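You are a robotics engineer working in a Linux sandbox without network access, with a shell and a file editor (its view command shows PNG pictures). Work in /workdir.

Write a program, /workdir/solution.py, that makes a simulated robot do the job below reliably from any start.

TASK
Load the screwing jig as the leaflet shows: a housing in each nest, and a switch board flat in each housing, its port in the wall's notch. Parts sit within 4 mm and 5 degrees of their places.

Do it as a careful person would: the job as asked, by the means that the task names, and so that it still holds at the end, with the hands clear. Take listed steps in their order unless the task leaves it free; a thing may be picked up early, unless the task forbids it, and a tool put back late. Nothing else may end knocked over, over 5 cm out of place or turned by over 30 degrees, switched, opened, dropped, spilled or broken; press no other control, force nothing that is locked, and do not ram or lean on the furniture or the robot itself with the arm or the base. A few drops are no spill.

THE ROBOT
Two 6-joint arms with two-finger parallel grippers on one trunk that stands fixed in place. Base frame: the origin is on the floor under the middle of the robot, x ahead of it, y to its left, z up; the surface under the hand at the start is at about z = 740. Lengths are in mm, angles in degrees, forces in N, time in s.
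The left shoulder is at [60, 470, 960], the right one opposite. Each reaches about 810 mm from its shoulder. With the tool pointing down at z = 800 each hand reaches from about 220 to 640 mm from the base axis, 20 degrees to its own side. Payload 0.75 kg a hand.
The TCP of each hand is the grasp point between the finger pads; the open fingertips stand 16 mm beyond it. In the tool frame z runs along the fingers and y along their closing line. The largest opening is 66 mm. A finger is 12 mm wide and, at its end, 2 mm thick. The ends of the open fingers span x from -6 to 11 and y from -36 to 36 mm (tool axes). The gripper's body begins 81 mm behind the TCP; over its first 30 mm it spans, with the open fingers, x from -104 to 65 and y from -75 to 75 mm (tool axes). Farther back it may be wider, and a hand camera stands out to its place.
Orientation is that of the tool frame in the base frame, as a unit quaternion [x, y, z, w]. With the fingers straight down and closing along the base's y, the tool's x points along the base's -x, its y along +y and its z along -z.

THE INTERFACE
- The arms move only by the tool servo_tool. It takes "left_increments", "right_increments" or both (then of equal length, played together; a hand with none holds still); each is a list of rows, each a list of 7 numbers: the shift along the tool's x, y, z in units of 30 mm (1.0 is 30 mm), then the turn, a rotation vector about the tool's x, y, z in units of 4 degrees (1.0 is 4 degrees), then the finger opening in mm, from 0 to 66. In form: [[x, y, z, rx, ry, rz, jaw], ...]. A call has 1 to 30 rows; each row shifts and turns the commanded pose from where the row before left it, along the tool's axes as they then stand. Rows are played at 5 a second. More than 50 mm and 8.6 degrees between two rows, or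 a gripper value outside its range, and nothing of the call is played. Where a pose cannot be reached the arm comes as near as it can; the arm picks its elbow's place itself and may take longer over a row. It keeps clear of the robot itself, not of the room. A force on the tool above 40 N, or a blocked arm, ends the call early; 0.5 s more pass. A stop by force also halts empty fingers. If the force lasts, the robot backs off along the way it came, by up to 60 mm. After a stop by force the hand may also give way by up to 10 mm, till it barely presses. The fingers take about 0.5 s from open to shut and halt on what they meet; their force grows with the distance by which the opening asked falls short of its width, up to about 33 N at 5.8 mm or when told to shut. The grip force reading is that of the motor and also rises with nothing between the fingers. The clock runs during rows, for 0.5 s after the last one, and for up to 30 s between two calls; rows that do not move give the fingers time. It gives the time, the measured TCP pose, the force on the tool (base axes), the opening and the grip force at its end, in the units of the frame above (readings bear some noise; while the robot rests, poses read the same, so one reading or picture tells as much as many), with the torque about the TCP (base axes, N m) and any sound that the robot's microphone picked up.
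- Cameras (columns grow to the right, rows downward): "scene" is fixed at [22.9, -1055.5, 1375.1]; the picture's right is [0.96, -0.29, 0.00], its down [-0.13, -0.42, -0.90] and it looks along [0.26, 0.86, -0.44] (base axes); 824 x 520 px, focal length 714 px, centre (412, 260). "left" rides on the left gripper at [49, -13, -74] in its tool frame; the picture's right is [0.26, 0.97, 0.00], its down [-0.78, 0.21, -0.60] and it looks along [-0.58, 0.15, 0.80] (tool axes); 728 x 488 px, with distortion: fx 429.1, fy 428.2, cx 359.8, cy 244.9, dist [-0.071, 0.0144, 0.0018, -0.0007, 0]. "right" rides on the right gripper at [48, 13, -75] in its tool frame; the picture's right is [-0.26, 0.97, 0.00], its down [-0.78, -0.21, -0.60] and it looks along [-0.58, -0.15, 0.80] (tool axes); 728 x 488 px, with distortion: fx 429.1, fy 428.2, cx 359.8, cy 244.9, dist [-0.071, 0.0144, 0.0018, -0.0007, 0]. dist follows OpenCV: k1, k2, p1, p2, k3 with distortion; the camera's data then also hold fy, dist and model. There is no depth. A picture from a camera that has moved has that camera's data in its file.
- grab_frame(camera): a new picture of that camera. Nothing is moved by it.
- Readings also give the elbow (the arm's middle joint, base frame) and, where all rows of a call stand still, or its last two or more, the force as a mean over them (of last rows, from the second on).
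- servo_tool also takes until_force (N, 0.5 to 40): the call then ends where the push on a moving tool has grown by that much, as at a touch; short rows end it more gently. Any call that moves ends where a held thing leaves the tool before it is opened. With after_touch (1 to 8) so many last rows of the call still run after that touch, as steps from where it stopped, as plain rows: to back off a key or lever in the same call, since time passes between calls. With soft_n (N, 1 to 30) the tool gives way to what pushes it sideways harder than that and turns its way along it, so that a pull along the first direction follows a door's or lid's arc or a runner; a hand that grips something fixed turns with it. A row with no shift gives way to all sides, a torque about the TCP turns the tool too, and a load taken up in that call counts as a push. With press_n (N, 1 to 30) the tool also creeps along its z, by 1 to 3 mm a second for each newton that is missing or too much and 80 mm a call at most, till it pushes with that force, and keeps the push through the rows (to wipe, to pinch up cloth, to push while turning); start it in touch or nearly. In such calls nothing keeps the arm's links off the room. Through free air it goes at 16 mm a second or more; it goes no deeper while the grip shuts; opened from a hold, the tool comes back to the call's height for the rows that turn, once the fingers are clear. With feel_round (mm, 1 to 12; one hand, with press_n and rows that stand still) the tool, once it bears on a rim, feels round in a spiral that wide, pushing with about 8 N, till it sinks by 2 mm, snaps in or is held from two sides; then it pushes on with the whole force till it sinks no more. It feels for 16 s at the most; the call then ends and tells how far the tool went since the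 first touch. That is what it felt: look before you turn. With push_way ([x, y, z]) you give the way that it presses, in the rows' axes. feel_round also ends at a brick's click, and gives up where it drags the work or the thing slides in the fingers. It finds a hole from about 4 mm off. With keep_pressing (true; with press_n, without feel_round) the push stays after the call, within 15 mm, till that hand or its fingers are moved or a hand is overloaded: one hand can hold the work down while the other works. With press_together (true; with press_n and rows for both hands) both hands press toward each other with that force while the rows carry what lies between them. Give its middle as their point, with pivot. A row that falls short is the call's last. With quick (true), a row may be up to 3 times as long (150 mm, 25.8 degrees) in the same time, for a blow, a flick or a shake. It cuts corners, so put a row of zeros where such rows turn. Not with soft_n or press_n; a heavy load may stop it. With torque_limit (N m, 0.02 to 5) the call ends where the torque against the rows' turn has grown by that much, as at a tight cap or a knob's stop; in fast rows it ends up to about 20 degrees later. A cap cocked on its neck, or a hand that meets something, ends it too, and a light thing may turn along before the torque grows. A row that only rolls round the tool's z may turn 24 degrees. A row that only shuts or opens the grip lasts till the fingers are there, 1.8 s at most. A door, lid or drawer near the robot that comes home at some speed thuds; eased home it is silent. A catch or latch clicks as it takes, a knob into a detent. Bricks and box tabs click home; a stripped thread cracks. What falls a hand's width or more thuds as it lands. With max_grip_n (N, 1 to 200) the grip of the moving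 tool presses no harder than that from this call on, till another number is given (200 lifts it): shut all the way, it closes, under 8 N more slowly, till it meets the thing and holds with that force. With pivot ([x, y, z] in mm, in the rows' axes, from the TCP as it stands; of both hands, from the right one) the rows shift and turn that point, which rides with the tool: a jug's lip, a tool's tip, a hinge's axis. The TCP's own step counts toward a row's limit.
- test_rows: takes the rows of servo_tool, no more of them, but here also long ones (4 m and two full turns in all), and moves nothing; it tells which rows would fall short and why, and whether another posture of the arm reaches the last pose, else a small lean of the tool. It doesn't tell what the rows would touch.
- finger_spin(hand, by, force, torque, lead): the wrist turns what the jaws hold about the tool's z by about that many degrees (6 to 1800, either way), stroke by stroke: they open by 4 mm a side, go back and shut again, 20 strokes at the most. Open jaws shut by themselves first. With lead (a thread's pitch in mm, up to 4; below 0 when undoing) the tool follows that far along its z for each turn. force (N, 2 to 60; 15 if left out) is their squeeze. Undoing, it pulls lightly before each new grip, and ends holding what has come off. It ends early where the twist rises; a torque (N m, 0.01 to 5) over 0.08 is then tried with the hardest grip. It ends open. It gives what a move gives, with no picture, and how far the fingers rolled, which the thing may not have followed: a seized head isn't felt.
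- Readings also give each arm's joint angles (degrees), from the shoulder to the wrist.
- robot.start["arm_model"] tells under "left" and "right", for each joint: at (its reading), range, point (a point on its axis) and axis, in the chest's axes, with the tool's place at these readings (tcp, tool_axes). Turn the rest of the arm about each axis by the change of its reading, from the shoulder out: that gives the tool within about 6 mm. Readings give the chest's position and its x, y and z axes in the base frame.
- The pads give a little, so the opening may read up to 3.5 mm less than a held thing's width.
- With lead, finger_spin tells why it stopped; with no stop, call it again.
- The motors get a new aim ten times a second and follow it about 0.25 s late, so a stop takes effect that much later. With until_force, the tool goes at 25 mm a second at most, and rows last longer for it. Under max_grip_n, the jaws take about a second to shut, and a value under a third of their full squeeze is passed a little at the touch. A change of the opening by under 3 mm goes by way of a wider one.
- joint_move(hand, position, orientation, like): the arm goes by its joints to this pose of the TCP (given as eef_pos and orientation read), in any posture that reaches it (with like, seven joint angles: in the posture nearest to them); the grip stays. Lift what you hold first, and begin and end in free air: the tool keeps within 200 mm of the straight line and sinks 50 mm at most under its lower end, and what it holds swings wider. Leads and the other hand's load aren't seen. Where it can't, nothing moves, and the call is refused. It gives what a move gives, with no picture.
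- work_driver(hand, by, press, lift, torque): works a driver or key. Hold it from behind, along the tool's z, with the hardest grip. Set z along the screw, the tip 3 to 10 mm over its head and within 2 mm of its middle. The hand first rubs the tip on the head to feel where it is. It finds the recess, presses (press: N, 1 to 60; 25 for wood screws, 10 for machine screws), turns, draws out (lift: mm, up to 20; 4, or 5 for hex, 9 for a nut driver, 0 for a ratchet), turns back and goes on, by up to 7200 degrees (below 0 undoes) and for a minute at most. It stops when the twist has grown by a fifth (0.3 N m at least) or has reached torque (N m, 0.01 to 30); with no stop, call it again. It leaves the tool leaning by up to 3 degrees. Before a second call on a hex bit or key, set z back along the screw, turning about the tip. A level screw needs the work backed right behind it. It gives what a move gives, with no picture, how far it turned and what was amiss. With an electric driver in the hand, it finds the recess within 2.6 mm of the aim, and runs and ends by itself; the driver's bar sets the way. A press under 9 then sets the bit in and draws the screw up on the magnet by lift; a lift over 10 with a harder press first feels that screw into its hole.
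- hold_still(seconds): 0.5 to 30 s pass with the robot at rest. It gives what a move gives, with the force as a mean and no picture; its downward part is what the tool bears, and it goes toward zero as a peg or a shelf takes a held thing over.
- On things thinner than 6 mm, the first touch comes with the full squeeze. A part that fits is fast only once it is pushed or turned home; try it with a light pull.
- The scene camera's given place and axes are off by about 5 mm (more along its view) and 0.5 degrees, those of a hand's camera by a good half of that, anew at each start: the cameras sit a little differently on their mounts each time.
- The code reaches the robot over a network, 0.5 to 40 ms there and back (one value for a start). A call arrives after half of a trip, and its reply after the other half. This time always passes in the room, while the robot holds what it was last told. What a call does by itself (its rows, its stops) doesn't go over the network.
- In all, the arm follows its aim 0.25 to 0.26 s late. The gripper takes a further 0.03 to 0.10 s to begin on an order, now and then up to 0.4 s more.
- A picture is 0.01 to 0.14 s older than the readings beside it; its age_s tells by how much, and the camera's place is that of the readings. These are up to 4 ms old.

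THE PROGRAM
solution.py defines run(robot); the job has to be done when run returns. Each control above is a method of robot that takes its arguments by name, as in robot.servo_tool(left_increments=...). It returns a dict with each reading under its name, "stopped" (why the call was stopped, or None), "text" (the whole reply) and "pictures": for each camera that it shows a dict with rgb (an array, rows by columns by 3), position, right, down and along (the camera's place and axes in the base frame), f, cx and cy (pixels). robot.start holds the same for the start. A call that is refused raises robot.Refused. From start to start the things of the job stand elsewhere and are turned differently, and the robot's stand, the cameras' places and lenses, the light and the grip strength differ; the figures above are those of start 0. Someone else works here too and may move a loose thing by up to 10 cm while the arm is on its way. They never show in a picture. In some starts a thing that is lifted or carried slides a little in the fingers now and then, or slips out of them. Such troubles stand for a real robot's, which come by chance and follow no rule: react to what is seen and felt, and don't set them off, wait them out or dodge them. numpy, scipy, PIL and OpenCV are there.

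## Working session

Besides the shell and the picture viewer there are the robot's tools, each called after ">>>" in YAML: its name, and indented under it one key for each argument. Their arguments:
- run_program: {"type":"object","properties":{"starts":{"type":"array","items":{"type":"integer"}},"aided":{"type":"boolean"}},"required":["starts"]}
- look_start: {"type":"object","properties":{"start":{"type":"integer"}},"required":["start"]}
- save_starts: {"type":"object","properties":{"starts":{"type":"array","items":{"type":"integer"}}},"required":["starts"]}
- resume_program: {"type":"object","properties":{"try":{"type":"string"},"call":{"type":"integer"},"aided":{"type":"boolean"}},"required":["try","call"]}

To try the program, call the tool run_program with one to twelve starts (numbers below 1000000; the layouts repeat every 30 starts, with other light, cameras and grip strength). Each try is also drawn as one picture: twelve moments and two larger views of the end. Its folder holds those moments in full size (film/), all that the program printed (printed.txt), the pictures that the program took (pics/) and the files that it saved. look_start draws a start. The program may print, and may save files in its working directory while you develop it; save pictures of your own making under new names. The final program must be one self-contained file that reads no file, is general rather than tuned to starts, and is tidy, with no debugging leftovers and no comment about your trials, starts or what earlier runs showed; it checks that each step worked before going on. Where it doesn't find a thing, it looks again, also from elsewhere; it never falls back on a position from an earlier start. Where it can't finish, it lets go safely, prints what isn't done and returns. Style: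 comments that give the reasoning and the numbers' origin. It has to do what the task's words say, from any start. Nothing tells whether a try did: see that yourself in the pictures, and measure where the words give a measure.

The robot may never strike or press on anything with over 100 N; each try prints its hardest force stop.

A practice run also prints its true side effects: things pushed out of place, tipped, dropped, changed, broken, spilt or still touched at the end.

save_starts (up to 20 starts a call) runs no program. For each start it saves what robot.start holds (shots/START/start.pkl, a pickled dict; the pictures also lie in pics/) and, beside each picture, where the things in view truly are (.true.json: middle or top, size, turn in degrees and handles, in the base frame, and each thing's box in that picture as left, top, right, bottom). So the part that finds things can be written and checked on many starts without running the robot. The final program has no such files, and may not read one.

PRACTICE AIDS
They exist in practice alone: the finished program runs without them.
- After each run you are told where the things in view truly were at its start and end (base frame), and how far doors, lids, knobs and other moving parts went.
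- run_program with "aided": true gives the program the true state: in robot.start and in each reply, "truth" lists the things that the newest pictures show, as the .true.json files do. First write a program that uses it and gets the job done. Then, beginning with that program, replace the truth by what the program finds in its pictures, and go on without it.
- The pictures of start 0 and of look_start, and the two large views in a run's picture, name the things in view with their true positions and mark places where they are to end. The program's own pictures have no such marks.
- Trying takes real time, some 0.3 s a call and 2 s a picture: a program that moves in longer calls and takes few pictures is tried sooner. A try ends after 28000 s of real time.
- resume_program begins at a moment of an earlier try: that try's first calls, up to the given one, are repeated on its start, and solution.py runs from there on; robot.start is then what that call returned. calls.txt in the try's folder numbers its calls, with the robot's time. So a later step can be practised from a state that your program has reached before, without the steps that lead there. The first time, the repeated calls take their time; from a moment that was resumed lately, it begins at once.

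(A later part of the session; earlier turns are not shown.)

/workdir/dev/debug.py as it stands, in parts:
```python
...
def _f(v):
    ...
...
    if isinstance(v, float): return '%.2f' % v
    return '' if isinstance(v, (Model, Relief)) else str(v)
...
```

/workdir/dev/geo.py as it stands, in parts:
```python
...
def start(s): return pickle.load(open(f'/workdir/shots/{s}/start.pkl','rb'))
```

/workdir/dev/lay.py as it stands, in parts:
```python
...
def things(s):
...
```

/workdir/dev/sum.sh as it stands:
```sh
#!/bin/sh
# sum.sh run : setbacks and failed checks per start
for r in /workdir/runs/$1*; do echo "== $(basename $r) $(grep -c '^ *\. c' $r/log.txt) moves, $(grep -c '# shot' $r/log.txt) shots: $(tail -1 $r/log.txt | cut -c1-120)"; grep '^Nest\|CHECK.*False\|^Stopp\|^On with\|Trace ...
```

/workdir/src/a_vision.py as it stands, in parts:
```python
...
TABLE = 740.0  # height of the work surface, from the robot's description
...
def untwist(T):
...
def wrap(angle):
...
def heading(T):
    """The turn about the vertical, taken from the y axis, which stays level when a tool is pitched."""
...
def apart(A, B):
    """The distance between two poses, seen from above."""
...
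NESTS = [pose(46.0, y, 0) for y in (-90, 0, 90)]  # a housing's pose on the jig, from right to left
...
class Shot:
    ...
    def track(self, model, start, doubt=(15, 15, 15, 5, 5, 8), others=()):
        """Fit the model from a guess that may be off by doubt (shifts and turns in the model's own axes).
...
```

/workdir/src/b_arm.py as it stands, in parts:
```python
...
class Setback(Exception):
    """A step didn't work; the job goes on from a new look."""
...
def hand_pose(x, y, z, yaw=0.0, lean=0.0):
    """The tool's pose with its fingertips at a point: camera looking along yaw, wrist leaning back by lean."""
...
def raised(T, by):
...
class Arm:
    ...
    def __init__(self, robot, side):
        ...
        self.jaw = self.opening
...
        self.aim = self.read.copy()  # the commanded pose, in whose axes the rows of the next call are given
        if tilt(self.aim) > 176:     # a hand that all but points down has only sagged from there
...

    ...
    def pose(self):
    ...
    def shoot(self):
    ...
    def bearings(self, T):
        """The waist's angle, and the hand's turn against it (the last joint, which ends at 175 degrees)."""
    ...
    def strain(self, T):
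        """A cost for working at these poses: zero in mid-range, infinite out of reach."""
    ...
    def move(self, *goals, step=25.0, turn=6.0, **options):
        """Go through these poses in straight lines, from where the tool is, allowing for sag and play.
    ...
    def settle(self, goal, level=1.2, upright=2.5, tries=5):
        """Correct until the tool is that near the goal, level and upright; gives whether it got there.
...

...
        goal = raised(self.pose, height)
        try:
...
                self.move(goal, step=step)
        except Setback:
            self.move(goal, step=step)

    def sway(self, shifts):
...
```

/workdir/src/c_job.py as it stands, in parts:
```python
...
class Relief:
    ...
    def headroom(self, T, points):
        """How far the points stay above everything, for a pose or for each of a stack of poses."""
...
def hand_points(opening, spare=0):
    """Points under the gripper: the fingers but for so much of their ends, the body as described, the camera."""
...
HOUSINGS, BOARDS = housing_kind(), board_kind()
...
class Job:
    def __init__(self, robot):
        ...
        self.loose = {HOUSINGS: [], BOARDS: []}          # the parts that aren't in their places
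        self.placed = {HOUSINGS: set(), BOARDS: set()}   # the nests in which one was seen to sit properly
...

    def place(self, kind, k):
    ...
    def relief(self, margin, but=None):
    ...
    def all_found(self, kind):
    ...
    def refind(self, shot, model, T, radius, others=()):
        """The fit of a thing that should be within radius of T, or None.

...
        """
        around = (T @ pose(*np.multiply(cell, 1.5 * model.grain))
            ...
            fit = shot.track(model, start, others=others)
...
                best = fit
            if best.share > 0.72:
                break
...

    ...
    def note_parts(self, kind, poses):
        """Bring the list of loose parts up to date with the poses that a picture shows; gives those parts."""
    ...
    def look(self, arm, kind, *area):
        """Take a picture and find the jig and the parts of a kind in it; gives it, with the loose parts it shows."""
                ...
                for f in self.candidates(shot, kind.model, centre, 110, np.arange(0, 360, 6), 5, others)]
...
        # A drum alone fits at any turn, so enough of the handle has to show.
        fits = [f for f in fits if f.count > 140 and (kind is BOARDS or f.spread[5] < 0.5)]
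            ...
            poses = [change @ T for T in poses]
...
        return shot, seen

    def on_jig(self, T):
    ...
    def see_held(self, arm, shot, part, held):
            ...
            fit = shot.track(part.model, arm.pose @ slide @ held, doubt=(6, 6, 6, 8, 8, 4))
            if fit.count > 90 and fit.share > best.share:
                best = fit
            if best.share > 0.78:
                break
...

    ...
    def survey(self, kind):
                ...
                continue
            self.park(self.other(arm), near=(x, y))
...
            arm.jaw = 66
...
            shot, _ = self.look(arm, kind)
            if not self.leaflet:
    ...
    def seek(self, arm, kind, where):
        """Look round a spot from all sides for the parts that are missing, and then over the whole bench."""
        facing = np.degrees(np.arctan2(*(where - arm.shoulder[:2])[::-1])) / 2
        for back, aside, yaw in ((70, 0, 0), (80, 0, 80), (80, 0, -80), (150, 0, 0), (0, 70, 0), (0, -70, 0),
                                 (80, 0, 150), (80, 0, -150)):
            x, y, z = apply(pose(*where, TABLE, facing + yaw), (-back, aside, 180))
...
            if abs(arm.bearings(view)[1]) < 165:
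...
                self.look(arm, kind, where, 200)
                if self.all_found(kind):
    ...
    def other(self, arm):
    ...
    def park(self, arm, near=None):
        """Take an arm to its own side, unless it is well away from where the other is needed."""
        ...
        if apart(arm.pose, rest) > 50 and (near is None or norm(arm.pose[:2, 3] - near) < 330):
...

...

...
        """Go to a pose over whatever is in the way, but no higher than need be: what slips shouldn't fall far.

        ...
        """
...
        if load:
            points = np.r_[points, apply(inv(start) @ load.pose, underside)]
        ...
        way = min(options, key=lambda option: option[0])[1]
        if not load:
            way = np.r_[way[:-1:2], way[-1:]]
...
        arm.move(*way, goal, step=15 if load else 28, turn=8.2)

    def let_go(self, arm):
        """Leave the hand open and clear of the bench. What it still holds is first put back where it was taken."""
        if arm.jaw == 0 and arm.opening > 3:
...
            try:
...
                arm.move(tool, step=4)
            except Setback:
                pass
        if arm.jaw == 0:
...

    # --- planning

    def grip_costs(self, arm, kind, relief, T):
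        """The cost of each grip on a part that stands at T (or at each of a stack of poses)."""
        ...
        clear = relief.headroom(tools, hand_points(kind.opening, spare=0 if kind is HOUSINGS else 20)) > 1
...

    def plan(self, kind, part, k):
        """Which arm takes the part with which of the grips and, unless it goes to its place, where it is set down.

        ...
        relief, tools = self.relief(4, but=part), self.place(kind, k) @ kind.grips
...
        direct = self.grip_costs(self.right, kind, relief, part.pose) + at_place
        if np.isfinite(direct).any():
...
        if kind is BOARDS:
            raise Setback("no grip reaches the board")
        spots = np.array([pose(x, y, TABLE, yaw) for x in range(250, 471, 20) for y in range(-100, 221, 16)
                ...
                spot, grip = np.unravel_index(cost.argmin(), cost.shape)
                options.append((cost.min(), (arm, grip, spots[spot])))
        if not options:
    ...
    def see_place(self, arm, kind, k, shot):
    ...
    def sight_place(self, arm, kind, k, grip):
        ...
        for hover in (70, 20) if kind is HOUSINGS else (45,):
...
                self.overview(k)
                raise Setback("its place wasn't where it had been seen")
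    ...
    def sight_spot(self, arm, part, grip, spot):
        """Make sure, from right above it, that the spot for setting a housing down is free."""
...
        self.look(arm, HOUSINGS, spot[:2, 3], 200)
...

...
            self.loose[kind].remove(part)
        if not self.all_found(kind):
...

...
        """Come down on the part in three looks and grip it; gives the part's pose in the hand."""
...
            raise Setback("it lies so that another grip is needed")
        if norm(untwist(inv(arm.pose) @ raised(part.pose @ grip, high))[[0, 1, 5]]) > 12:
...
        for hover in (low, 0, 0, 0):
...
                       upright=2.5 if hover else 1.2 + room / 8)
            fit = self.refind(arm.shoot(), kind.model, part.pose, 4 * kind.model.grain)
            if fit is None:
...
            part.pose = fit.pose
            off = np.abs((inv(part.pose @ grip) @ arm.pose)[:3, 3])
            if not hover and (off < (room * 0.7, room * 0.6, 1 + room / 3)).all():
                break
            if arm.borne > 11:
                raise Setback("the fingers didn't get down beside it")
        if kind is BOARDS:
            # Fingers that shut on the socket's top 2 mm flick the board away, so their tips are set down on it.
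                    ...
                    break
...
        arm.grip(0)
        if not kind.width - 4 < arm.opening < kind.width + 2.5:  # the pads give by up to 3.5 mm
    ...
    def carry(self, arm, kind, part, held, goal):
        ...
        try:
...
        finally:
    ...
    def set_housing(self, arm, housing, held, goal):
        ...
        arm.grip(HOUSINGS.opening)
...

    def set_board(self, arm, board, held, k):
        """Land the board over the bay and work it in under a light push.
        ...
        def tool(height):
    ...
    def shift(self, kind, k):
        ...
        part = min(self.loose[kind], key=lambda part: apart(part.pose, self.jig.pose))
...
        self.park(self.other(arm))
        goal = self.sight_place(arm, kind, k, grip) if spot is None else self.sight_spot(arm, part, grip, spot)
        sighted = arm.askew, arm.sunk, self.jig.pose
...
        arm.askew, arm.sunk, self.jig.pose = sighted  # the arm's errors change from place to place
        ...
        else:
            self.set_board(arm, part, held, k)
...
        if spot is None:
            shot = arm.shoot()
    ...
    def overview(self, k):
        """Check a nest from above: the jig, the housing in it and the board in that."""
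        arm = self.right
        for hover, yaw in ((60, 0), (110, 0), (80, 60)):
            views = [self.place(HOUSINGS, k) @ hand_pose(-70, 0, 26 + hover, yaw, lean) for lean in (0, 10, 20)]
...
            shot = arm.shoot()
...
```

```bash
cd /workdir; python3 - <<'E'
def rep(a,b,n=1):
    global s
    assert s.count(a)==n,(s.count(a),a); s=s.replace(a,b)
p='src/b_arm.py'; s=open(p).read()
rep("""        self.picked_at = None        # the tool's pose where it took what it holds
""","""        self.taken = None            # the part that it holds, with the poses at which part and tool stood before
""")
open(p,'w').write(s)
p='src/c_job.py'; s=open(p).read()
rep('''        """The fit of a thing that should be within radius of T, or None."""''',
'''        """The fit of a thing that should be within radius of T, or None.

        From close by, the scan's view from above is crude, so a grid of guesses is tried after it.
        """''')
rep("if fit.count > 90 and fit.share > best.share:\n                best = fit\n            if best.share > 0.72:",
    "if fit.count > 90 and fit.share > best.share and apart(fit.pose, T) < 1.5 * radius:\n                best = fit\n            if best.share > 0.72:")
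rep('''        self.placed = {HOUSINGS: set(), BOARDS: set()}   # the nests in which one was seen to sit properly
''','''        self.placed = {HOUSINGS: set(), BOARDS: set()}   # the nests in which one was seen to sit properly
        self.costs = {kind: kind.costs.copy() for kind in self.loose}  # a grip that has failed gets dearer
''')
rep('''        fits += [f for f in (shot.track(kind.model, part.pose) for part in self.loose[kind]) if f.share > 0.7]
''','''        again = {part: shot.track(kind.model, part.pose, others=others) for part in self.loose[kind]}
        fits += [f for f in again.values() if f.share > 0.7]
''')
rep('''        return shot, self.note_parts(kind, poses)
''','''        seen = self.note_parts(kind, poses)
        for part, fit in again.items():
            if part not in seen and fit.count > 280 and len(self.loose[kind]) + len(self.placed[kind]) > len(NESTS):
                self.loose[kind].remove(part)  # its spot is in full view, and it has turned up elsewhere
        return shot, seen
''')
rep('''            arm.jaw = 66
            arm.move(raised(arm.pose, max(0, TABLE + 200 - arm.pose[2, 3])), hand_pose(x, y, TABLE + 270, yaw))
''','''            arm.withdraw(TABLE + 200 - arm.pose[2, 3])
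            arm.jaw = 66
            arm.move(hand_pose(x, y, TABLE + 270, yaw))
''')
rep('''        arm.jaw = 66
        for back, aside''','''        for back, aside''')
rep('''            view = self.clear_of_things(arm, hand_pose(max(x, 230), y, z, facing + yaw))
            if abs(arm.bearings(view)[1]) < 165:
                self.travel(arm, view)
''','''            view = hand_pose(max(x, 230), y, z, facing + yaw)
            if abs(arm.bearings(view)[1]) < 165:
                self.visit(arm, view, 66)
''')
rep('''            arm.move(raised(arm.pose, max(0, TABLE + 130 - arm.pose[2, 3])))
            self.travel(arm, rest, margin=35)

    def clear_of_things(self, arm, T, margin=20, room=12):
        return raised(T, max(0, room - self.relief(margin).headroom(T, hand_points(arm.jaw))))

    def travel(self, arm, goal, load=None, underside=None, margin=20.0):
''','''            arm.withdraw(TABLE + 130 - arm.pose[2, 3])
            self.travel(arm, rest, arm.jaw, margin=35)

    def visit(self, arm, view, opening, margin=20, room=12):
        """Take the empty hand to a pose, or to as far above it as it takes to keep clear of things."""
        lift = max(0, room - self.relief(margin).headroom(view, hand_points(opening)))
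        self.travel(arm, raised(view, lift), opening, margin, room)

    def travel(self, arm, goal, opening, margin, room=20, load=None, underside=None):
''')
rep('''        start, room = arm.pose, 11 if load else 20
        points = hand_points(max(arm.jaw, arm.opening))
''','''        start, points = arm.pose, hand_points(max(opening, arm.opening))
''')
rep('''        if not load:
            way = np.r_[way[:-1:2], way[-1:]]
        arm.move(''','''        if not load:
            way = np.r_[way[:-1:2], way[-1:]]
        if opening > arm.opening + 5:
            arm.withdraw(way[0, 2, 3] - start[2, 3])  # the fingers open only once they are clear
        arm.jaw = opening
        arm.move(''')
a=s.index("        if arm.jaw == 0 and arm.opening > 3:"); b=s.index("    # --- planning")
s=s[:a]+'''        if arm.jaw == 0 and arm.opening > 3:
            part, part.pose, tool = arm.taken
            try:
                if apart(arm.pose, tool) > 15:
                    top = max(arm.pose[2, 3] + 15, tool[2, 3] + 15, TABLE + 125)
                    arm.move(*(raised(T, top - T[2, 3]) for T in (arm.pose, tool)), step=15)
                arm.move(raised(tool, 20), step=10)
                arm.move(tool, step=4)
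            except Setback:
                pass
        if arm.jaw == 0:
            arm.grip(arm.opening + 8)
        arm.withdraw(TABLE + 125 - arm.pose[2, 3])

'''+s[b:]
rep("return np.where(clear, kind.costs + np.maximum(arm.strain(tools), arm.strain(raised(tools, 30))), np.inf)",
    "strain = np.maximum(arm.strain(tools), arm.strain(raised(tools, 30)))\n        return np.where(clear, self.costs[kind] + strain, np.inf)")
rep('''        at_place = np.where(np.abs(heading(tools @ inv(kind.grips[0])) - heading(self.jig.pose)) < 90,
                            self.right.strain(raised(tools, 15)), np.inf)
''','''        facing = np.abs(wrap(heading(tools @ inv(kind.grips[0])) - heading(self.jig.pose))) < 90
        roomy = self.relief(12, but=part).headroom(tools, hand_points(kind.opening, spare=40)) > 8
        at_place = np.where(facing & roomy, self.right.strain(raised(tools, 15)), np.inf)
''')
rep("return self.right, kind.grips[direct.argmin()], None","return self.right, direct.argmin(), None")
rep("(arm, kind.grips[grip], spots[spot])","(arm, grip, spots[spot])")
rep('''"""Which arm takes the part with which grip and,''','''"""Which arm takes the part with which of the grips and,''')
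rep('''            view = raised(self.place(kind, k) @ grip, hover)
            if hover > 20:
                self.travel(arm, self.clear_of_things(arm, view))
            else:
                arm.move(self.clear_of_things(arm, view, margin=4, room=6), step=15)
            shot = arm.shoot()
            if not self.see_place(arm, kind, k, shot) and hover > 20:
''','''            self.visit(arm, raised(self.place(kind, k) @ grip, hover), kind.opening, *(20, 12) if hover > 20 else (4, 6))
            if not self.see_place(arm, kind, k, arm.shoot()) and hover > 20:
''')
rep("self.travel(arm, self.clear_of_things(arm, raised(spot @ grip, 110)))","self.visit(arm, raised(spot @ grip, 110), HOUSINGS.opening)")
a=s.index("    def pick(self"); b=s.index("        if kind is BOARDS:\n            # Fingers that shut")
s=s[:a]+'''    def missed(self, arm, kind, part):
        """Look for a part that is no longer where it was seen."""
        if part in self.loose[kind]:
            self.loose[kind].remove(part)
        if not self.all_found(kind):
            arm.withdraw(TABLE + 125 - arm.pose[2, 3])
            self.seek(arm, kind, part.pose[:2, 3])
        return Setback("it is no longer where it was seen")

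    def pick(self, arm, kind, part, choice):
        """Come down on the part in three looks and grip it; gives the part's pose in the hand."""
        grip, (high, low), room = kind.grips[choice], kind.hovers, (kind.opening - kind.width) / 2
        self.visit(arm, raised(part.pose @ grip @ pose(*kind.aside), high), kind.opening)
        if part not in self.look(arm, kind, part.pose[:2, 3], 100)[1]:
            raise self.missed(arm, kind, part)
        if np.isinf(self.grip_costs(arm, kind, self.relief(0, but=part), part.pose)[choice]):
            raise Setback("it lies so that another grip is needed")
        if norm(untwist(inv(arm.pose) @ raised(part.pose @ grip, high))[[0, 1, 5]]) > 12:
            self.travel(arm, raised(part.pose @ grip, high / 2 + low / 2), kind.opening, margin=4, room=6)
        for hover in (low, 0, 0, 0):
            if arm.pose[2, 3] - (part.pose @ grip)[2, 3] > 0.7 * low > hover:
                arm.settle(raised(part.pose @ grip, 0.6 * low), level=room / 2.5)  # in line while still above it
            arm.settle(raised(part.pose @ grip, hover), level=room / (1.5 if hover else 2.5),
                       upright=2.5 if hover else 1.2 + room / 8)
            fit = self.refind(arm.shoot(), kind.model, part.pose, 4 * kind.model.grain)
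            if fit is None:
                raise self.missed(arm, kind, part)
            part.pose = fit.pose
            off = np.abs((inv(part.pose @ grip) @ arm.pose)[:3, 3])
            if not hover and (off < (room * 0.7, room * 0.6, 1 + room / 3)).all():
                break
            if arm.borne > 11:
                raise Setback("the fingers didn't get down beside it")
'''+s[b:]
rep("        arm.picked_at, held = arm.pose, inv(arm.pose) @ part.pose\n","        arm.taken, held = (part, part.pose, arm.pose), inv(arm.pose) @ part.pose\n")
rep("self.travel(arm, goal @ inv(held), part, kind.underside, margin=16)","self.travel(arm, goal @ inv(held), 0, margin=16, room=11, load=part, underside=kind.underside)")
rep("arm.withdraw(70, step=10)","arm.withdraw(70)")
rep('''        arm, grip, spot = self.plan(kind, part, k)
        self.park(self.other(arm))
        arm.jaw = kind.opening
''','''        arm, choice, spot = self.plan(kind, part, k)
        grip = kind.grips[choice]
        self.costs[kind][choice] += 1.5
        self.park(self.other(arm))
''')
rep("held = self.pick(arm, kind, part, grip)","held = self.pick(arm, kind, part, choice)")
rep('''            self.set_board(arm, part, held, k)
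''','''            self.set_board(arm, part, held, k)
        self.costs[kind] = kind.costs.copy()
''')
rep('''        arm = self.right
        arm.jaw = 66
''','''        arm = self.right
''')
rep("self.travel(arm, self.clear_of_things(arm, min(views, key=arm.strain)))","self.visit(arm, min(views, key=arm.strain), 66)")
open(p,'w').write(s)
p='src/b_arm.py'; s=open(p).read()
rep('''    def withdraw(self, height, step):
        """Rise from what was just let go. If a finger still touched it, the robot stops once, as if it were lost."""
        goal = raised(self.pose, height)
        try:
            self.move(goal, step=step)
        except Setback:
            self.move(goal, step=step)
''','''    def withdraw(self, height, step=12.0):
        """Rise, if need be. Where a finger still touches what was let go, the robot stops once, as if it were lost."""
        goal = raised(self.pose, height)
        try:
            if height > 5:
                self.move(goal, step=step)
        except Setback:
            self.move(goal, step=step)
''')
open(p,'w').write(s)
E
grep -n 'clear_of\|picked_at' src/*.py; sed -i "s/let_go note_parts'/let_go note_parts visit'/" dev/debug.py; sed -i "s/    if isinstance(v, float)/    if isinstance(v, Setback): return str(v)\n    if isinstance(v, float)/" dev/debug.py; dev/build.sh dev; awk 'length>120{print FILENAME": "FNR}' src/*.py
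```

```text
src/c_job.py: 434
```

>>> run_program:
  starts: [48,49,50,51,52,53,54,55,56,57,59,39]

```text
start 48: the program ran to its end; ended at 334 s after 191 calls; force stops 0; side effects: none; picture: runs/022_start48/film.png
truly, at the start (base frame, mm): open fan housing middle [416.0, -186.0, 765.0], turned -90.0 degrees; switch board middle [253.0, -379.0, 755.0], turned -90.0 degrees; open fan housing middle [418.0, -6.0, 765.0], turned -7.0 degrees; switch board middle [315.0, -379.0, 755.0], turned -90.0 degrees; open fan housing middle [456.0, 240.0, 765.0], turned -82.0 degrees; switch board middle [377.0, -379.0, 755.0], turned -90.0 degrees; middle spare rotor middle [424.0, 42.0, 780.0], turned to -0.0 degrees (shut 0.0, open 360.0); right spare rotor middle [465.0, -186.0, 780.0], turned to 0.0 degrees (shut 0.0, open 360.0); left spare rotor middle [504.0, 247.0, 780.0], turned to -0.0 degrees (shut 0.0, open 360.0); leaflet middle [627.0, -106.0, 873.0], turned -93.0 degrees
truly, at the end (base frame, mm): open fan housing middle [324.0, -262.0, 775.0], turned -90.0 degrees; switch board middle [320.0, -81.0, 782.0], turned -90.0 degrees; open fan housing middle [325.0, -170.0, 775.0], turned -90.0 degrees; switch board middle [318.0, -264.0, 782.0], turned -90.0 degrees; open fan housing middle [326.0, -78.0, 775.0], turned -90.0 degrees; switch board middle [318.0, -173.0, 782.0], turned -90.0 degrees; right spare rotor middle [373.0, -261.0, 790.0], turned to 0.4 degrees (shut 0.0, open 360.0); middle spare rotor middle [374.0, -170.0, 790.0], turned to -1.0 degrees (shut 0.0, open 360.0); handle cover middle [325.0, -645.0, 749.0], turned -87.0 degrees; round guard middle [468.0, -630.0, 754.0], turned -90.0 degrees;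 left spare rotor middle [374.0, -78.0, 790.0], turned to -0.3 degrees (shut 0.0, open 360.0); front shell middle [401.0, -740.0, 759.0], turned -90.0 degrees
truly, parts that move: middle spare rotor turns from 0 (shut) to 360 (open) degrees: -0 at the start, -1.1 to -0 on the way, -1 at the end; right spare rotor turns from 0 (shut) to 360 (open) degrees: 0 at the start, 0 to 0.4 on the way, 0.4 at the end; left spare rotor turns from 0 (shut) to 360 (open) degrees: -0 at the start, -0.3 to 0.3 on the way, -0.3 at the end
The jig is loaded.

start 49: the program ran to its end; ended at 401 s after 222 calls; force stops 0; side effects: none; picture: runs/022_start49/film.png
truly, at the start (base frame, mm): open fan housing middle [363.0, -28.0, 765.0], turned -38.0 degrees; switch board middle [253.0, -379.0, 755.0], turned -90.0 degrees; open fan housing middle [291.0, 138.0, 765.0], turned -93.0 degrees; switch board middle [315.0, -379.0, 755.0], turned -90.0 degrees; open fan housing middle [485.0, 246.0, 765.0], turned 92.0 degrees; switch board middle [377.0, -379.0, 755.0], turned -90.0 degrees; right spare rotor middle [393.0, 10.0, 780.0], turned to -0.0 degrees (shut 0.0, open 360.0); left spare rotor middle [437.0, 244.0, 780.0], turned to -0.0 degrees (shut 0.0, open 360.0); middle spare rotor middle [340.0, 136.0, 780.0], turned to -0.0 degrees (shut 0.0, open 360.0); leaflet middle [609.0, -76.0, 873.0], turned -93.0 degrees
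truly, at the end (base frame, mm): open fan housing middle [326.0, -262.0, 775.0], turned -90.0 degrees; switch board middle [317.0, -82.0, 782.0], turned -90.0 degrees; open fan housing middle [326.0, -170.0, 775.0], turned -90.0 degrees; switch board middle [320.0, -265.0, 782.0], turned -90.0 degrees; open fan housing middle [324.0, -79.0, 775.0], turned -90.0 degrees; switch board middle [320.0, -173.0, 782.0], turned -90.0 degrees; right spare rotor middle [374.0, -262.0, 790.0], turned to -0.8 degrees (shut 0.0, open 360.0); middle spare rotor middle [374.0, -170.0, 790.0], turned to -0.4 degrees (shut 0.0, open 360.0); handle cover middle [325.0, -645.0, 749.0], turned -87.0 degrees; round guard middle [468.0, -630.0, 754.0], turned -90.0 degrees; left spare rotor middle [372.0, -79.0, 790.0], turned to 1.0 degrees (shut 0.0, open 360.0); front shell middle [401.0, -740.0, 759.0], turned -90.0 degrees
truly, parts that move: right spare rotor turns from 0 (shut) to 360 (open) degrees: -0 at the start, -0.9 to -0 on the way, -0.8 at the end; left spare rotor turns from 0 (shut) to 360 (open) degrees: -0 at the start, -0 to 1.1 on the way, 1 at the end; middle spare rotor turns from 0 (shut) to 360 (open) degrees: -0 at the start, -0.6 to -0 on the way, -0.4 at the end
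The jig is loaded.

start 50: the program ran to its end; ended at 439 s after 240 calls; force stops 0; side effects: none; picture: runs/022_start50/film.png
truly, at the start (base frame, mm): open fan housing middle [400.0, -62.0, 765.0], turned 15.0 degrees; switch board middle [303.0, -429.0, 755.0], turned -90.0 degrees; open fan housing middle [354.0, 112.0, 765.0], turned -89.0 degrees; switch board middle [365.0, -429.0, 755.0], turned -90.0 degrees; open fan housing middle [367.0, 240.0, 765.0], turned 87.0 degrees; switch board middle [427.0, -429.0, 755.0], turned -90.0 degrees; left spare rotor middle [318.0, 242.0, 780.0], turned to -0.0 degrees (shut 0.0, open 360.0); middle spare rotor middle [402.0, 113.0, 780.0], turned to -0.0 degrees (shut 0.0, open 360.0); right spare rotor middle [387.0, -15.0, 780.0], turned to -0.0 degrees (shut 0.0, open 360.0); leaflet middle [697.0, -98.0, 873.0], turned -81.0 degrees
truly, at the end (base frame, mm): open fan housing middle [376.0, -312.0, 775.0], turned -90.0 degrees; switch board middle [370.0, -131.0, 782.0], turned -90.0 degrees; open fan housing middle [373.0, -220.0, 775.0], turned -90.0 degrees; switch board middle [370.0, -315.0, 782.0], turned -89.0 degrees; open fan housing middle [375.0, -128.0, 775.0], turned -90.0 degrees; switch board middle [367.0, -223.0, 782.0], turned -91.0 degrees; right spare rotor middle [424.0, -312.0, 790.0], turned to 0.1 degrees (shut 0.0, open 360.0); middle spare rotor middle [422.0, -220.0, 790.0], turned to 0.4 degrees (shut 0.0, open 360.0); handle cover middle [375.0, -695.0, 749.0], turned -87.0 degrees; left spare rotor middle [424.0, -128.0, 790.0], turned to -1.2 degrees (shut 0.0, open 360.0); round guard middle [518.0, -680.0, 754.0], turned -90.0 degrees
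truly, parts that move: left spare rotor turns from 0 (shut) to 360 (open) degrees: -0 at the start, -1.5 to 0.7 on the way, -1.2 at the end; middle spare rotor turns from 0 (shut) to 360 (open) degrees: -0 at the start, -0.2 to 0.4 on the way, 0.4 at the end; right spare rotor turns from 0 (shut) to 360 (open) degrees: -0 at the start, -0 to 0.7 on the way, 0.1 at the end
    !! travel the right arm was stopped (stopped in row 3 (right hand): the held thing left the tool; the commanded pose is now the measured one)
   !! carry the right arm was stopped (stopped in row 3 (right hand): the held thing left the tool; the commanded pose is now the measured one)
  !! shift the right arm was stopped (stopped in row 3 (right hand): the held thing left the tool; the commanded pose is now the measured one)
The jig is loaded.

start 51: the program ran to its end; ended at 395 s after 224 calls; force stops 0; side effects: none; picture: runs/022_start51/film.png
truly, at the start (base frame, mm): open fan housing middle [359.0, -38.0, 765.0], turned 16.0 degrees; switch board middle [253.0, -379.0, 755.0], turned -90.0 degrees; open fan housing middle [367.0, 129.0, 765.0], turned -91.0 degrees; switch board middle [315.0, -379.0, 755.0], turned -90.0 degrees; open fan housing middle [524.0, 247.0, 765.0], turned -82.0 degrees; switch board middle [377.0, -379.0, 755.0], turned -90.0 degrees; middle spare rotor middle [416.0, 129.0, 780.0], turned to -0.0 degrees (shut 0.0, open 360.0); right spare rotor middle [346.0, 8.0, 780.0], turned to 0.0 degrees (shut 0.0, open 360.0); left spare rotor middle [572.0, 254.0, 780.0], turned to -0.0 degrees (shut 0.0, open 360.0); leaflet middle [652.0, -157.0, 873.0], turned -99.0 degrees
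truly, at the end (base frame, mm): open fan housing middle [324.0, -262.0, 775.0], turned -90.0 degrees; switch board middle [320.0, -81.0, 782.0], turned -90.0 degrees; open fan housing middle [326.0, -170.0, 775.0], turned -90.0 degrees; switch board middle [317.0, -265.0, 782.0], turned -89.0 degrees; open fan housing middle [326.0, -78.0, 775.0], turned -90.0 degrees; switch board middle [319.0, -173.0, 782.0], turned -90.0 degrees; right spare rotor middle [372.0, -262.0, 790.0], turned to 1.2 degrees (shut 0.0, open 360.0); handle cover middle [325.0, -645.0, 749.0], turned -87.0 degrees; middle spare rotor middle [374.0, -170.0, 790.0], turned to 0.2 degrees (shut 0.0, open 360.0); round guard middle [468.0, -630.0, 754.0], turned -90.0 degrees; left spare rotor middle [374.0, -78.0, 790.0], turned to -0.0 degrees (shut 0.0, open 360.0); front shell middle [401.0, -740.0, 759.0], turned -90.0 degrees
truly, parts that move: middle spare rotor turns from 0 (shut) to 360 (open) degrees: -0 at the start, -0 to 0.9 on the way, 0.2 at the end; right spare rotor turns from 0 (shut) to 360 (open) degrees: 0 at the start, 0 to 1.3 on the way, 1.2 at the end; left spare rotor turns from 0 (shut) to 360 (open) degrees: -0 at the start, -0.4 to -0 on the way, -0 at the end
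The jig is loaded.

start 52: the program ran to its end; ended at 1120 s after 480 calls; force stops 0; side effects: none; picture: runs/022_start52/film.png
truly, at the start (base frame, mm): open fan housing middle [424.0, -9.0, 765.0], turned 10.0 degrees; switch board middle [353.0, -379.0, 755.0], turned -90.0 degrees; open fan housing middle [385.0, 205.0, 765.0], turned -151.0 degrees; switch board middle [415.0, -379.0, 755.0], turned -90.0 degrees; open fan housing middle [616.0, 211.0, 765.0], turned 82.0 degrees; switch board middle [477.0, -379.0, 755.0], turned -90.0 degrees; right spare rotor middle [416.0, 38.0, 780.0], turned to 0.0 degrees (shut 0.0, open 360.0); middle spare rotor middle [409.0, 162.0, 780.0], turned to -0.0 degrees (shut 0.0, open 360.0); left spare rotor middle [568.0, 217.0, 780.0], turned to -0.0 degrees (shut 0.0, open 360.0); leaflet middle [723.0, -103.0, 873.0], turned -73.0 degrees
truly, at the end (base frame, mm): open fan housing middle [423.0, -262.0, 775.0], turned -90.0 degrees; switch board middle [418.0, -172.0, 782.0], turned -90.0 degrees; open fan housing middle [424.0, -169.0, 775.0], turned -90.0 degrees; switch board middle [416.0, -265.0, 782.0], turned -90.0 degrees; open fan housing middle [397.0, 85.0, 765.0], turned 8.0 degrees; switch board middle [477.0, -379.0, 755.0], turned -90.0 degrees; right spare rotor middle [472.0, -262.0, 790.0], turned to 0.7 degrees (shut 0.0, open 360.0); handle cover middle [425.0, -645.0, 749.0], turned -87.0 degrees; middle spare rotor middle [472.0, -169.0, 790.0], turned to -1.7 degrees (shut 0.0, open 360.0); left spare rotor middle [390.0, 133.0, 780.0], turned to 0.6 degrees (shut 0.0, open 360.0); round guard middle [568.0, -630.0, 754.0], turned -90.0 degrees
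truly, parts that move: right spare rotor turns from 0 (shut) to 360 (open) degrees: 0 at the start, 0 to 0.7 on the way, 0.7 at the end; middle spare rotor turns from 0 (shut) to 360 (open) degrees: -0 at the start, -1.7 to -0 on the way, -1.7 at the end; left spare rotor turns from 0 (shut) to 360 (open) degrees: -0 at the start, -0.1 to 0.6 on the way, 0.6 at the end
   !! pick it is no longer where it was seen
  !! shift it is no longer where it was seen
   !! pick it is no longer where it was seen
  !! shift it is no longer where it was seen
   !! pick it is no longer where it was seen
  !! shift it is no longer where it was seen
Not done (nests counted from the right): housing in nest 3, board in nest 3

start 53: the program ran to its end; ended at 412 s after 217 calls; force stops 0; side effects: none; picture: runs/022_start53/film.png
truly, at the start (base frame, mm): open fan housing middle [352.0, -12.0, 765.0], turned -66.0 degrees; switch board middle [253.0, -379.0, 755.0], turned -90.0 degrees; open fan housing middle [295.0, 118.0, 765.0], turned -89.0 degrees; switch board middle [315.0, -379.0, 755.0], turned -90.0 degrees; open fan housing middle [464.0, 237.0, 765.0], turned 97.0 degrees; switch board middle [377.0, -379.0, 755.0], turned -90.0 degrees; left spare rotor middle [416.0, 231.0, 780.0], turned to -0.0 degrees (shut 0.0, open 360.0); middle spare rotor middle [344.0, 119.0, 780.0], turned to -0.0 degrees (shut 0.0, open 360.0); right spare rotor middle [397.0, 8.0, 780.0], turned to 0.0 degrees (shut 0.0, open 360.0); leaflet middle [646.0, -143.0, 873.0], turned -85.0 degrees
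truly, at the end (base frame, mm): open fan housing middle [326.0, -262.0, 775.0], turned -90.0 degrees; switch board middle [318.0, -81.0, 782.0], turned -90.0 degrees; open fan housing middle [326.0, -170.0, 775.0], turned -90.0 degrees; switch board middle [319.0, -265.0, 782.0], turned -90.0 degrees; open fan housing middle [325.0, -78.0, 775.0], turned -90.0 degrees; switch board middle [320.0, -173.0, 782.0], turned -90.0 degrees; right spare rotor middle [374.0, -262.0, 790.0], turned to 0.8 degrees (shut 0.0, open 360.0); handle cover middle [325.0, -645.0, 749.0], turned -87.0 degrees; middle spare rotor middle [374.0, -170.0, 790.0], turned to 2.7 degrees (shut 0.0, open 360.0); round guard middle [468.0, -630.0, 754.0], turned -90.0 degrees; left spare rotor middle [374.0, -78.0, 790.0], turned to 1.4 degrees (shut 0.0, open 360.0); front shell middle [401.0, -740.0, 759.0], turned -90.0 degrees
truly, parts that move: left spare rotor turns from 0 (shut) to 360 (open) degrees: -0 at the start, -0.5 to 1.4 on the way, 1.4 at the end; middle spare rotor turns from 0 (shut) to 360 (open) degrees: -0 at the start, -0 to 2.7 on the way, 2.7 at the end; right spare rotor turns from 0 (shut) to 360 (open) degrees: 0 at the start, 0 to 0.8 on the way, 0.8 at the end
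   !! pick it lies so that another grip is needed
  !! shift it lies so that another grip is needed
   !! pick it is no longer where it was seen
  !! shift it is no longer where it was seen
The jig is loaded.

start 54: the program ran to its end; ended at 367 s after 198 calls; force stops 0; side effects: none; picture: runs/022_start54/film.png
truly, at the start (base frame, mm): open fan housing middle [412.0, -141.0, 765.0], turned -65.0 degrees; switch board middle [253.0, -379.0, 755.0], turned -90.0 degrees; open fan housing middle [297.0, 52.0, 765.0], turned 85.0 degrees; switch board middle [315.0, -379.0, 755.0], turned -90.0 degrees; open fan housing middle [381.0, 231.0, 765.0], turned 74.0 degrees; switch board middle [377.0, -379.0, 755.0], turned -90.0 degrees; right spare rotor middle [456.0, -120.0, 780.0], turned to -0.0 degrees (shut 0.0, open 360.0); middle spare rotor middle [248.0, 56.0, 780.0], turned to -0.0 degrees (shut 0.0, open 360.0); left spare rotor middle [334.0, 245.0, 780.0], turned to -0.0 degrees (shut 0.0, open 360.0); leaflet middle [669.0, -164.0, 873.0], turned -78.0 degrees
truly, at the end (base frame, mm): open fan housing middle [325.0, -262.0, 775.0], turned -90.0 degrees; switch board middle [319.0, -81.0, 782.0], turned -90.0 degrees; open fan housing middle [323.0, -170.0, 775.0], turned -90.0 degrees; switch board middle [318.0, -265.0, 782.0], turned -90.0 degrees; open fan housing middle [326.0, -78.0, 775.0], turned -90.0 degrees; switch board middle [316.0, -173.0, 782.0], turned -90.0 degrees; right spare rotor middle [374.0, -262.0, 790.0], turned to 0.4 degrees (shut 0.0, open 360.0); handle cover middle [325.0, -645.0, 749.0], turned -87.0 degrees; middle spare rotor middle [371.0, -170.0, 790.0], turned to 0.3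 degrees (shut 0.0, open 360.0); round guard middle [468.0, -630.0, 754.0], turned -90.0 degrees; left spare rotor middle [374.0, -78.0, 790.0], turned to 0.0 degrees (shut 0.0, open 360.0); front shell middle [401.0, -740.0, 759.0], turned -90.0 degrees
truly, parts that move: right spare rotor turns from 0 (shut) to 360 (open) degrees: -0 at the start, -0 to 0.4 on the way, 0.4 at the end; middle spare rotor turns from 0 (shut) to 360 (open) degrees: -0 at the start, -0 to 0.9 on the way, 0.3 at the end; left spare rotor turns from 0 (shut) to 360 (open) degrees: -0 at the start, -0.2 to 0.6 on the way, 0 at the end
The jig is loaded.

start 55: the program ran to its end; ended at 398 s after 227 calls; force stops 0; side effects: none; picture: runs/022_start55/film.png
truly, at the start (base frame, mm): open fan housing middle [402.0, -66.0, 765.0], turned -29.0 degrees; switch board middle [253.0, -429.0, 755.0], turned -90.0 degrees; open fan housing middle [403.0, 88.0, 765.0], turned -89.0 degrees; switch board middle [315.0, -429.0, 755.0], turned -90.0 degrees; open fan housing middle [308.0, 194.0, 765.0], turned -89.0 degrees; switch board middle [377.0, -429.0, 755.0], turned -90.0 degrees; right spare rotor middle [425.0, -24.0, 780.0], turned to 0.0 degrees (shut 0.0, open 360.0); leaflet middle [618.0, -78.0, 873.0], turned -92.0 degrees; left spare rotor middle [356.0, 195.0, 780.0], turned to -0.0 degrees (shut 0.0, open 360.0); middle spare rotor middle [452.0, 88.0, 780.0], turned to -0.0 degrees (shut 0.0, open 360.0)
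truly, at the end (base frame, mm): open fan housing middle [326.0, -312.0, 775.0], turned -90.0 degrees; switch board middle [318.0, -131.0, 782.0], turned -89.0 degrees; open fan housing middle [323.0, -220.0, 775.0], turned -90.0 degrees; switch board middle [319.0, -315.0, 782.0], turned -89.0 degrees; open fan housing middle [325.0, -129.0, 775.0], turned -90.0 degrees; switch board middle [317.0, -223.0, 782.0], turned -91.0 degrees; right spare rotor middle [374.0, -312.0, 790.0], turned to -0.5 degrees (shut 0.0, open 360.0); middle spare rotor middle [371.0, -220.0, 790.0], turned to 0.5 degrees (shut 0.0, open 360.0); left spare rotor middle [374.0, -128.0, 790.0], turned to -0.7 degrees (shut 0.0, open 360.0); handle cover middle [325.0, -695.0, 749.0], turned -87.0 degrees; round guard middle [468.0, -680.0, 754.0], turned -90.0 degrees
truly, parts that move: right spare rotor turns from 0 (shut) to 360 (open) degrees: 0 at the start, -0.5 to 0 on the way, -0.5 at the end; left spare rotor turns from 0 (shut) to 360 (open) degrees: -0 at the start, -0.8 to -0 on the way, -0.7 at the end; middle spare rotor turns from 0 (shut) to 360 (open) degrees: -0 at the start, -0 to 0.5 on the way, 0.5 at the end
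The jig is loaded.

start 56: the program ran to its end; ended at 342 s after 197 calls; force stops 0; side effects: none; picture: runs/022_start56/film.png
truly, at the start (base frame, mm): open fan housing middle [557.0, -142.0, 765.0], turned -10.0 degrees; switch board middle [353.0, -429.0, 755.0], turned -90.0 degrees; open fan housing middle [374.0, 33.0, 765.0], turned -78.0 degrees; switch board middle [415.0, -429.0, 755.0], turned -90.0 degrees; open fan housing middle [357.0, 172.0, 765.0], turned -104.0 degrees; switch board middle [477.0, -429.0, 755.0], turned -90.0 degrees; left spare rotor middle [404.0, 160.0, 780.0], turned to -0.0 degrees (shut 0.0, open 360.0); middle spare rotor middle [421.0, 43.0, 780.0], turned to -0.0 degrees (shut 0.0, open 360.0); right spare rotor middle [565.0, -95.0, 780.0], turned to 0.0 degrees (shut 0.0, open 360.0)
truly, at the end (base frame, mm): open fan housing middle [426.0, -312.0, 775.0], turned -90.0 degrees; switch board middle [419.0, -131.0, 782.0], turned -89.0 degrees; open fan housing middle [424.0, -220.0, 775.0], turned -90.0 degrees; switch board middle [420.0, -315.0, 782.0], turned -90.0 degrees; open fan housing middle [426.0, -128.0, 775.0], turned -90.0 degrees; switch board middle [418.0, -222.0, 782.0], turned -89.0 degrees; right spare rotor middle [474.0, -312.0, 790.0], turned to 0.0 degrees (shut 0.0, open 360.0); middle spare rotor middle [472.0, -220.0, 790.0], turned to -0.6 degrees (shut 0.0, open 360.0); handle cover middle [425.0, -695.0, 749.0], turned -87.0 degrees; left spare rotor middle [474.0, -128.0, 790.0], turned to -0.1 degrees (shut 0.0, open 360.0); round guard middle [568.0, -680.0, 754.0], turned -90.0 degrees
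truly, parts that move: left spare rotor turns from 0 (shut) to 360 (open) degrees: -0 at the start, -0.3 to -0 on the way, -0.1 at the end; middle spare rotor turns from 0 (shut) to 360 (open) degrees: -0 at the start, -0.6 to -0 on the way, -0.6 at the end; right spare rotor turns from 0 (shut) to 360 (open) degrees: 0 at the start, 0 to 0.6 on the way, 0 at the end
The jig is loaded.

start 57: the program ran to its end; ended at 404 s after 219 calls; force stops 0; side effects: none; picture: runs/022_start57/film.png
truly, at the start (base frame, mm): open fan housing middle [393.0, -24.0, 765.0], turned -76.0 degrees; switch board middle [353.0, -429.0, 755.0], turned -90.0 degrees; open fan housing middle [409.0, 97.0, 765.0], turned -90.0 degrees; switch board middle [415.0, -429.0, 755.0], turned -90.0 degrees; open fan housing middle [363.0, 216.0, 765.0], turned -88.0 degrees; switch board middle [477.0, -429.0, 755.0], turned -90.0 degrees; right spare rotor middle [440.0, -12.0, 780.0], turned to 0.0 degrees (shut 0.0, open 360.0); left spare rotor middle [411.0, 218.0, 780.0], turned to -0.0 degrees (shut 0.0, open 360.0); middle spare rotor middle [457.0, 97.0, 780.0], turned to -0.0 degrees (shut 0.0, open 360.0)
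truly, at the end (base frame, mm): open fan housing middle [426.0, -312.0, 775.0], turned -90.0 degrees; switch board middle [419.0, -132.0, 782.0], turned -90.0 degrees; open fan housing middle [424.0, -220.0, 775.0], turned -90.0 degrees; switch board middle [420.0, -315.0, 782.0], turned -90.0 degrees; open fan housing middle [424.0, -129.0, 775.0], turned -90.0 degrees; switch board middle [417.0, -223.0, 782.0], turned -91.0 degrees; right spare rotor middle [474.0, -312.0, 790.0], turned to -0.9 degrees (shut 0.0, open 360.0); middle spare rotor middle [472.0, -220.0, 790.0], turned to 0.3 degrees (shut 0.0, open 360.0); handle cover middle [425.0, -695.0, 749.0], turned -87.0 degrees; left spare rotor middle [473.0, -129.0, 790.0], turned to -1.1 degrees (shut 0.0, open 360.0); round guard middle [568.0, -680.0, 754.0], turned -90.0 degrees
truly, parts that move: right spare rotor turns from 0 (shut) to 360 (open) degrees: 0 at the start, -0.9 to 0 on the way, -0.9 at the end; left spare rotor turns from 0 (shut) to 360 (open) degrees: -0 at the start, -1.6 to -0 on the way, -1.1 at the end; middle spare rotor turns from 0 (shut) to 360 (open) degrees: -0 at the start, -0.1 to 0.5 on the way, 0.3 at the end
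   !! pick it is no longer where it was seen
  !! shift it is no longer where it was seen
The jig is loaded.

start 59: the program ran to its end; ended at 457 s after 243 calls; force stops 0; side effects: none; picture: runs/022_start59/film.png
truly, at the start (base frame, mm): open fan housing middle [489.0, -40.0, 765.0], turned -90.0 degrees; switch board middle [403.0, -429.0, 755.0], turned -90.0 degrees; open fan housing middle [421.0, 78.0, 765.0], turned -93.0 degrees; switch board middle [465.0, -429.0, 755.0], turned -90.0 degrees; open fan housing middle [501.0, 194.0, 765.0], turned -99.0 degrees; switch board middle [527.0, -429.0, 755.0], turned -90.0 degrees; middle spare rotor middle [470.0, 76.0, 780.0], turned to -0.0 degrees (shut 0.0, open 360.0); left spare rotor middle [549.0, 186.0, 780.0], turned to -0.0 degrees (shut 0.0, open 360.0); right spare rotor middle [537.0, -40.0, 780.0], turned to -0.0 degrees (shut 0.0, open 360.0)
truly, at the end (base frame, mm): open fan housing middle [475.0, -313.0, 775.0], turned -91.0 degrees; switch board middle [467.0, -131.0, 782.0], turned -89.0 degrees; open fan housing middle [476.0, -220.0, 775.0], turned -90.0 degrees; switch board middle [468.0, -316.0, 782.0], turned -91.0 degrees; open fan housing middle [475.0, -128.0, 775.0], turned -90.0 degrees; switch board middle [469.0, -223.0, 782.0], turned -90.0 degrees; right spare rotor middle [523.0, -313.0, 790.0], turned to 0.4 degrees (shut 0.0, open 360.0); middle spare rotor middle [525.0, -220.0, 790.0], turned to -0.8 degrees (shut 0.0, open 360.0); handle cover middle [475.0, -695.0, 749.0], turned -87.0 degrees; left spare rotor middle [523.0, -127.0, 790.0], turned to -0.6 degrees (shut 0.0, open 360.0)
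truly, parts that move: middle spare rotor turns from 0 (shut) to 360 (open) degrees: -0 at the start, -0.8 to -0 on the way, -0.8 at the end; left spare rotor turns from 0 (shut) to 360 (open) degrees: -0 at the start, -0.7 to -0 on the way, -0.6 at the end; right spare rotor turns from 0 (shut) to 360 (open) degrees: -0 at the start, -0 to 0.4 on the way, 0.4 at the end
   !! pick it lies so that another grip is needed
  !! shift it lies so that another grip is needed
The jig is loaded.

start 39: the program ran to its end; ended at 352 s after 201 calls; force stops 0; side effects: none; picture: runs/022_start39/film.png
truly, at the start (base frame, mm): open fan housing middle [477.0, -24.0, 765.0], turned -1.0 degrees; switch board middle [303.0, -379.0, 755.0], turned -90.0 degrees; open fan housing middle [309.0, 66.0, 765.0], turned -97.0 degrees; switch board middle [365.0, -379.0, 755.0], turned -90.0 degrees; open fan housing middle [458.0, 226.0, 765.0], turned -114.0 degrees; switch board middle [427.0, -379.0, 755.0], turned -90.0 degrees; middle spare rotor middle [358.0, 60.0, 780.0], turned to -0.0 degrees (shut 0.0, open 360.0); left spare rotor middle [502.0, 206.0, 780.0], turned to -0.0 degrees (shut 0.0, open 360.0); right spare rotor middle [477.0, 25.0, 780.0], turned to 0.0 degrees (shut 0.0, open 360.0); leaflet middle [693.0, -73.0, 873.0], turned -93.0 degrees
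truly, at the end (base frame, mm): open fan housing middle [376.0, -262.0, 775.0], turned -90.0 degrees; switch board middle [366.0, -81.0, 782.0], turned -90.0 degrees; open fan housing middle [374.0, -170.0, 775.0], turned -90.0 degrees; switch board middle [369.0, -265.0, 782.0], turned -90.0 degrees; open fan housing middle [373.0, -78.0, 775.0], turned -90.0 degrees; switch board middle [368.0, -172.0, 782.0], turned -89.0 degrees; right spare rotor middle [424.0, -262.0, 790.0], turned to 0.9 degrees (shut 0.0, open 360.0); handle cover middle [375.0, -645.0, 749.0], turned -87.0 degrees; middle spare rotor middle [422.0, -169.0, 790.0], turned to -0.4 degrees (shut 0.0, open 360.0); round guard middle [518.0, -630.0, 754.0], turned -90.0 degrees; left spare rotor middle [421.0, -78.0, 790.0], turned to 0.5 degrees (shut 0.0, open 360.0); front shell middle [451.0, -740.0, 759.0], turned -90.0 degrees
truly, parts that move: middle spare rotor turns from 0 (shut) to 360 (open) degrees: -0 at the start, -0.5 to 0.6 on the way, -0.4 at the end; left spare rotor turns from 0 (shut) to 360 (open) degrees: -0 at the start, -0 to 0.5 on the way, 0.5 at the end; right spare rotor turns from 0 (shut) to 360 (open) degrees: 0 at the start, 0 to 0.9 on the way, 0.9 at the end
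The jig is loaded.
```

```bash
cd /workdir; dev/sum.sh 022 | grep -v '> seek' | uniq -c | cut -c1-140 | grep -v 'is loaded'; awk '/> shift housing 2/{n++} n==4' runs/022_start52/log.txt | cut -c1-150 | awk '/> sight_place/{s=1} /> pick/{s=0} !s' | grep -v '~ [JL]' | head -40
```

```text
      1 Nest 3, housing: the right arm was stopped (stopped in row 3 (right hand): the held thing left the tool; the commanded pose is now
      1 == 022_start52 257 moves, 179 shots: Not done (nests counted from the right): housing in nest 3, board in nest 3
      9 Nest 3, housing: it is no longer where it was seen.
      1 CHECK housing 2 False None
     10 Nest 3, housing: it is no longer where it was seen.
      1 CHECK housing 2 False None
      1 Nest 3, housing: it lies so that another grip is needed.
      9 Nest 3, housing: it is no longer where it was seen.
      1 CHECK housing 2 False None
      1 Nest 1, housing: it lies so that another grip is needed.
      1 Nest 2, housing: it is no longer where it was seen.
      1 Nest 2, housing: it is no longer where it was seen.
      1 Nest 2, housing: it lies so that another grip is needed.
  > shift housing 2
   > plan housing H[382.8 123.8 745.2  98.3  -0.6   0.2] 2
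   < plan (right, 3, None)
   > pick right housing H[382.8 123.8 745.2  98.3  -0.6   0.2] 3
    > travel right [393.1  54.3 866.3  98.1 -30.6   0.2] 60 20 12
     . c133 t296 r31 [393.9  54.  864.1  98.  -30.4   0.2] err [ 0.8 -0.3 -2.2] r557 F [-3.6, -2.8, 2.4] w 59.8  
    > look right housing [382.8 123.8] 100
     # shot 45 c134 right askew [-1.9 -4.5  0. ] sunk -3.6
     < see_jig False
    < look (shot45, ())
    > missed right housing H[382.8 123.8 745.2  98.3  -0.6   0.2]
      > travel right [325.8  89.9 936.   30.7  -0.    0. ] 66 20 12
       . c136 t304 r31 [303.7  47.6 943.5  31.2  -0.8   0.2] err [-22.1 -42.3   7.5] r597 F [3.6, 7.4, -0.5] w 66.1  
      > look right housing [382.8 123.8] 200
       # shot 46 c137 right askew [-1.9 -4.5  0. ] sunk -3.6
       < see_jig True
         ~ H fit[385.2 122.  739.3  98.1  -0.1  -0.7] n469 0.89 sd[0.13 0.24 0.26 0.28 0.22 0.15]
         ~ H fit[385.1 122.  739.3  98.1  -0.2  -0.7] n469 0.89 sd[0.13 0.25 0.26 0.28 0.22 0.15]
         ~ H fit[385.2 122.  739.3  98.1  -0.1  -0.7] n469 0.89 sd[0.13 0.24 0.26 0.28 0.22 0.15]
         ~ H fit[385.2 122.  739.3  98.1  -0.1  -0.7] n469 0.89 sd[0.13 0.24 0.26 0.28 0.22 0.15]
         ~ H fit[385.2 122.  739.3  98.1  -0.1  -0.7] n469 0.89 sd[0.13 0.24 0.26 0.28 0.22 0.15]
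      < look (shot46, (H[385.1 122.  739.3  98.1  -0.2  -0.7]))
     < seek None
    < missed it is no longer where it was seen
   !! pick it is no longer where it was seen
  !! shift it is no longer where it was seen
Nest 3, housing: it is no longer where it was seen.
```

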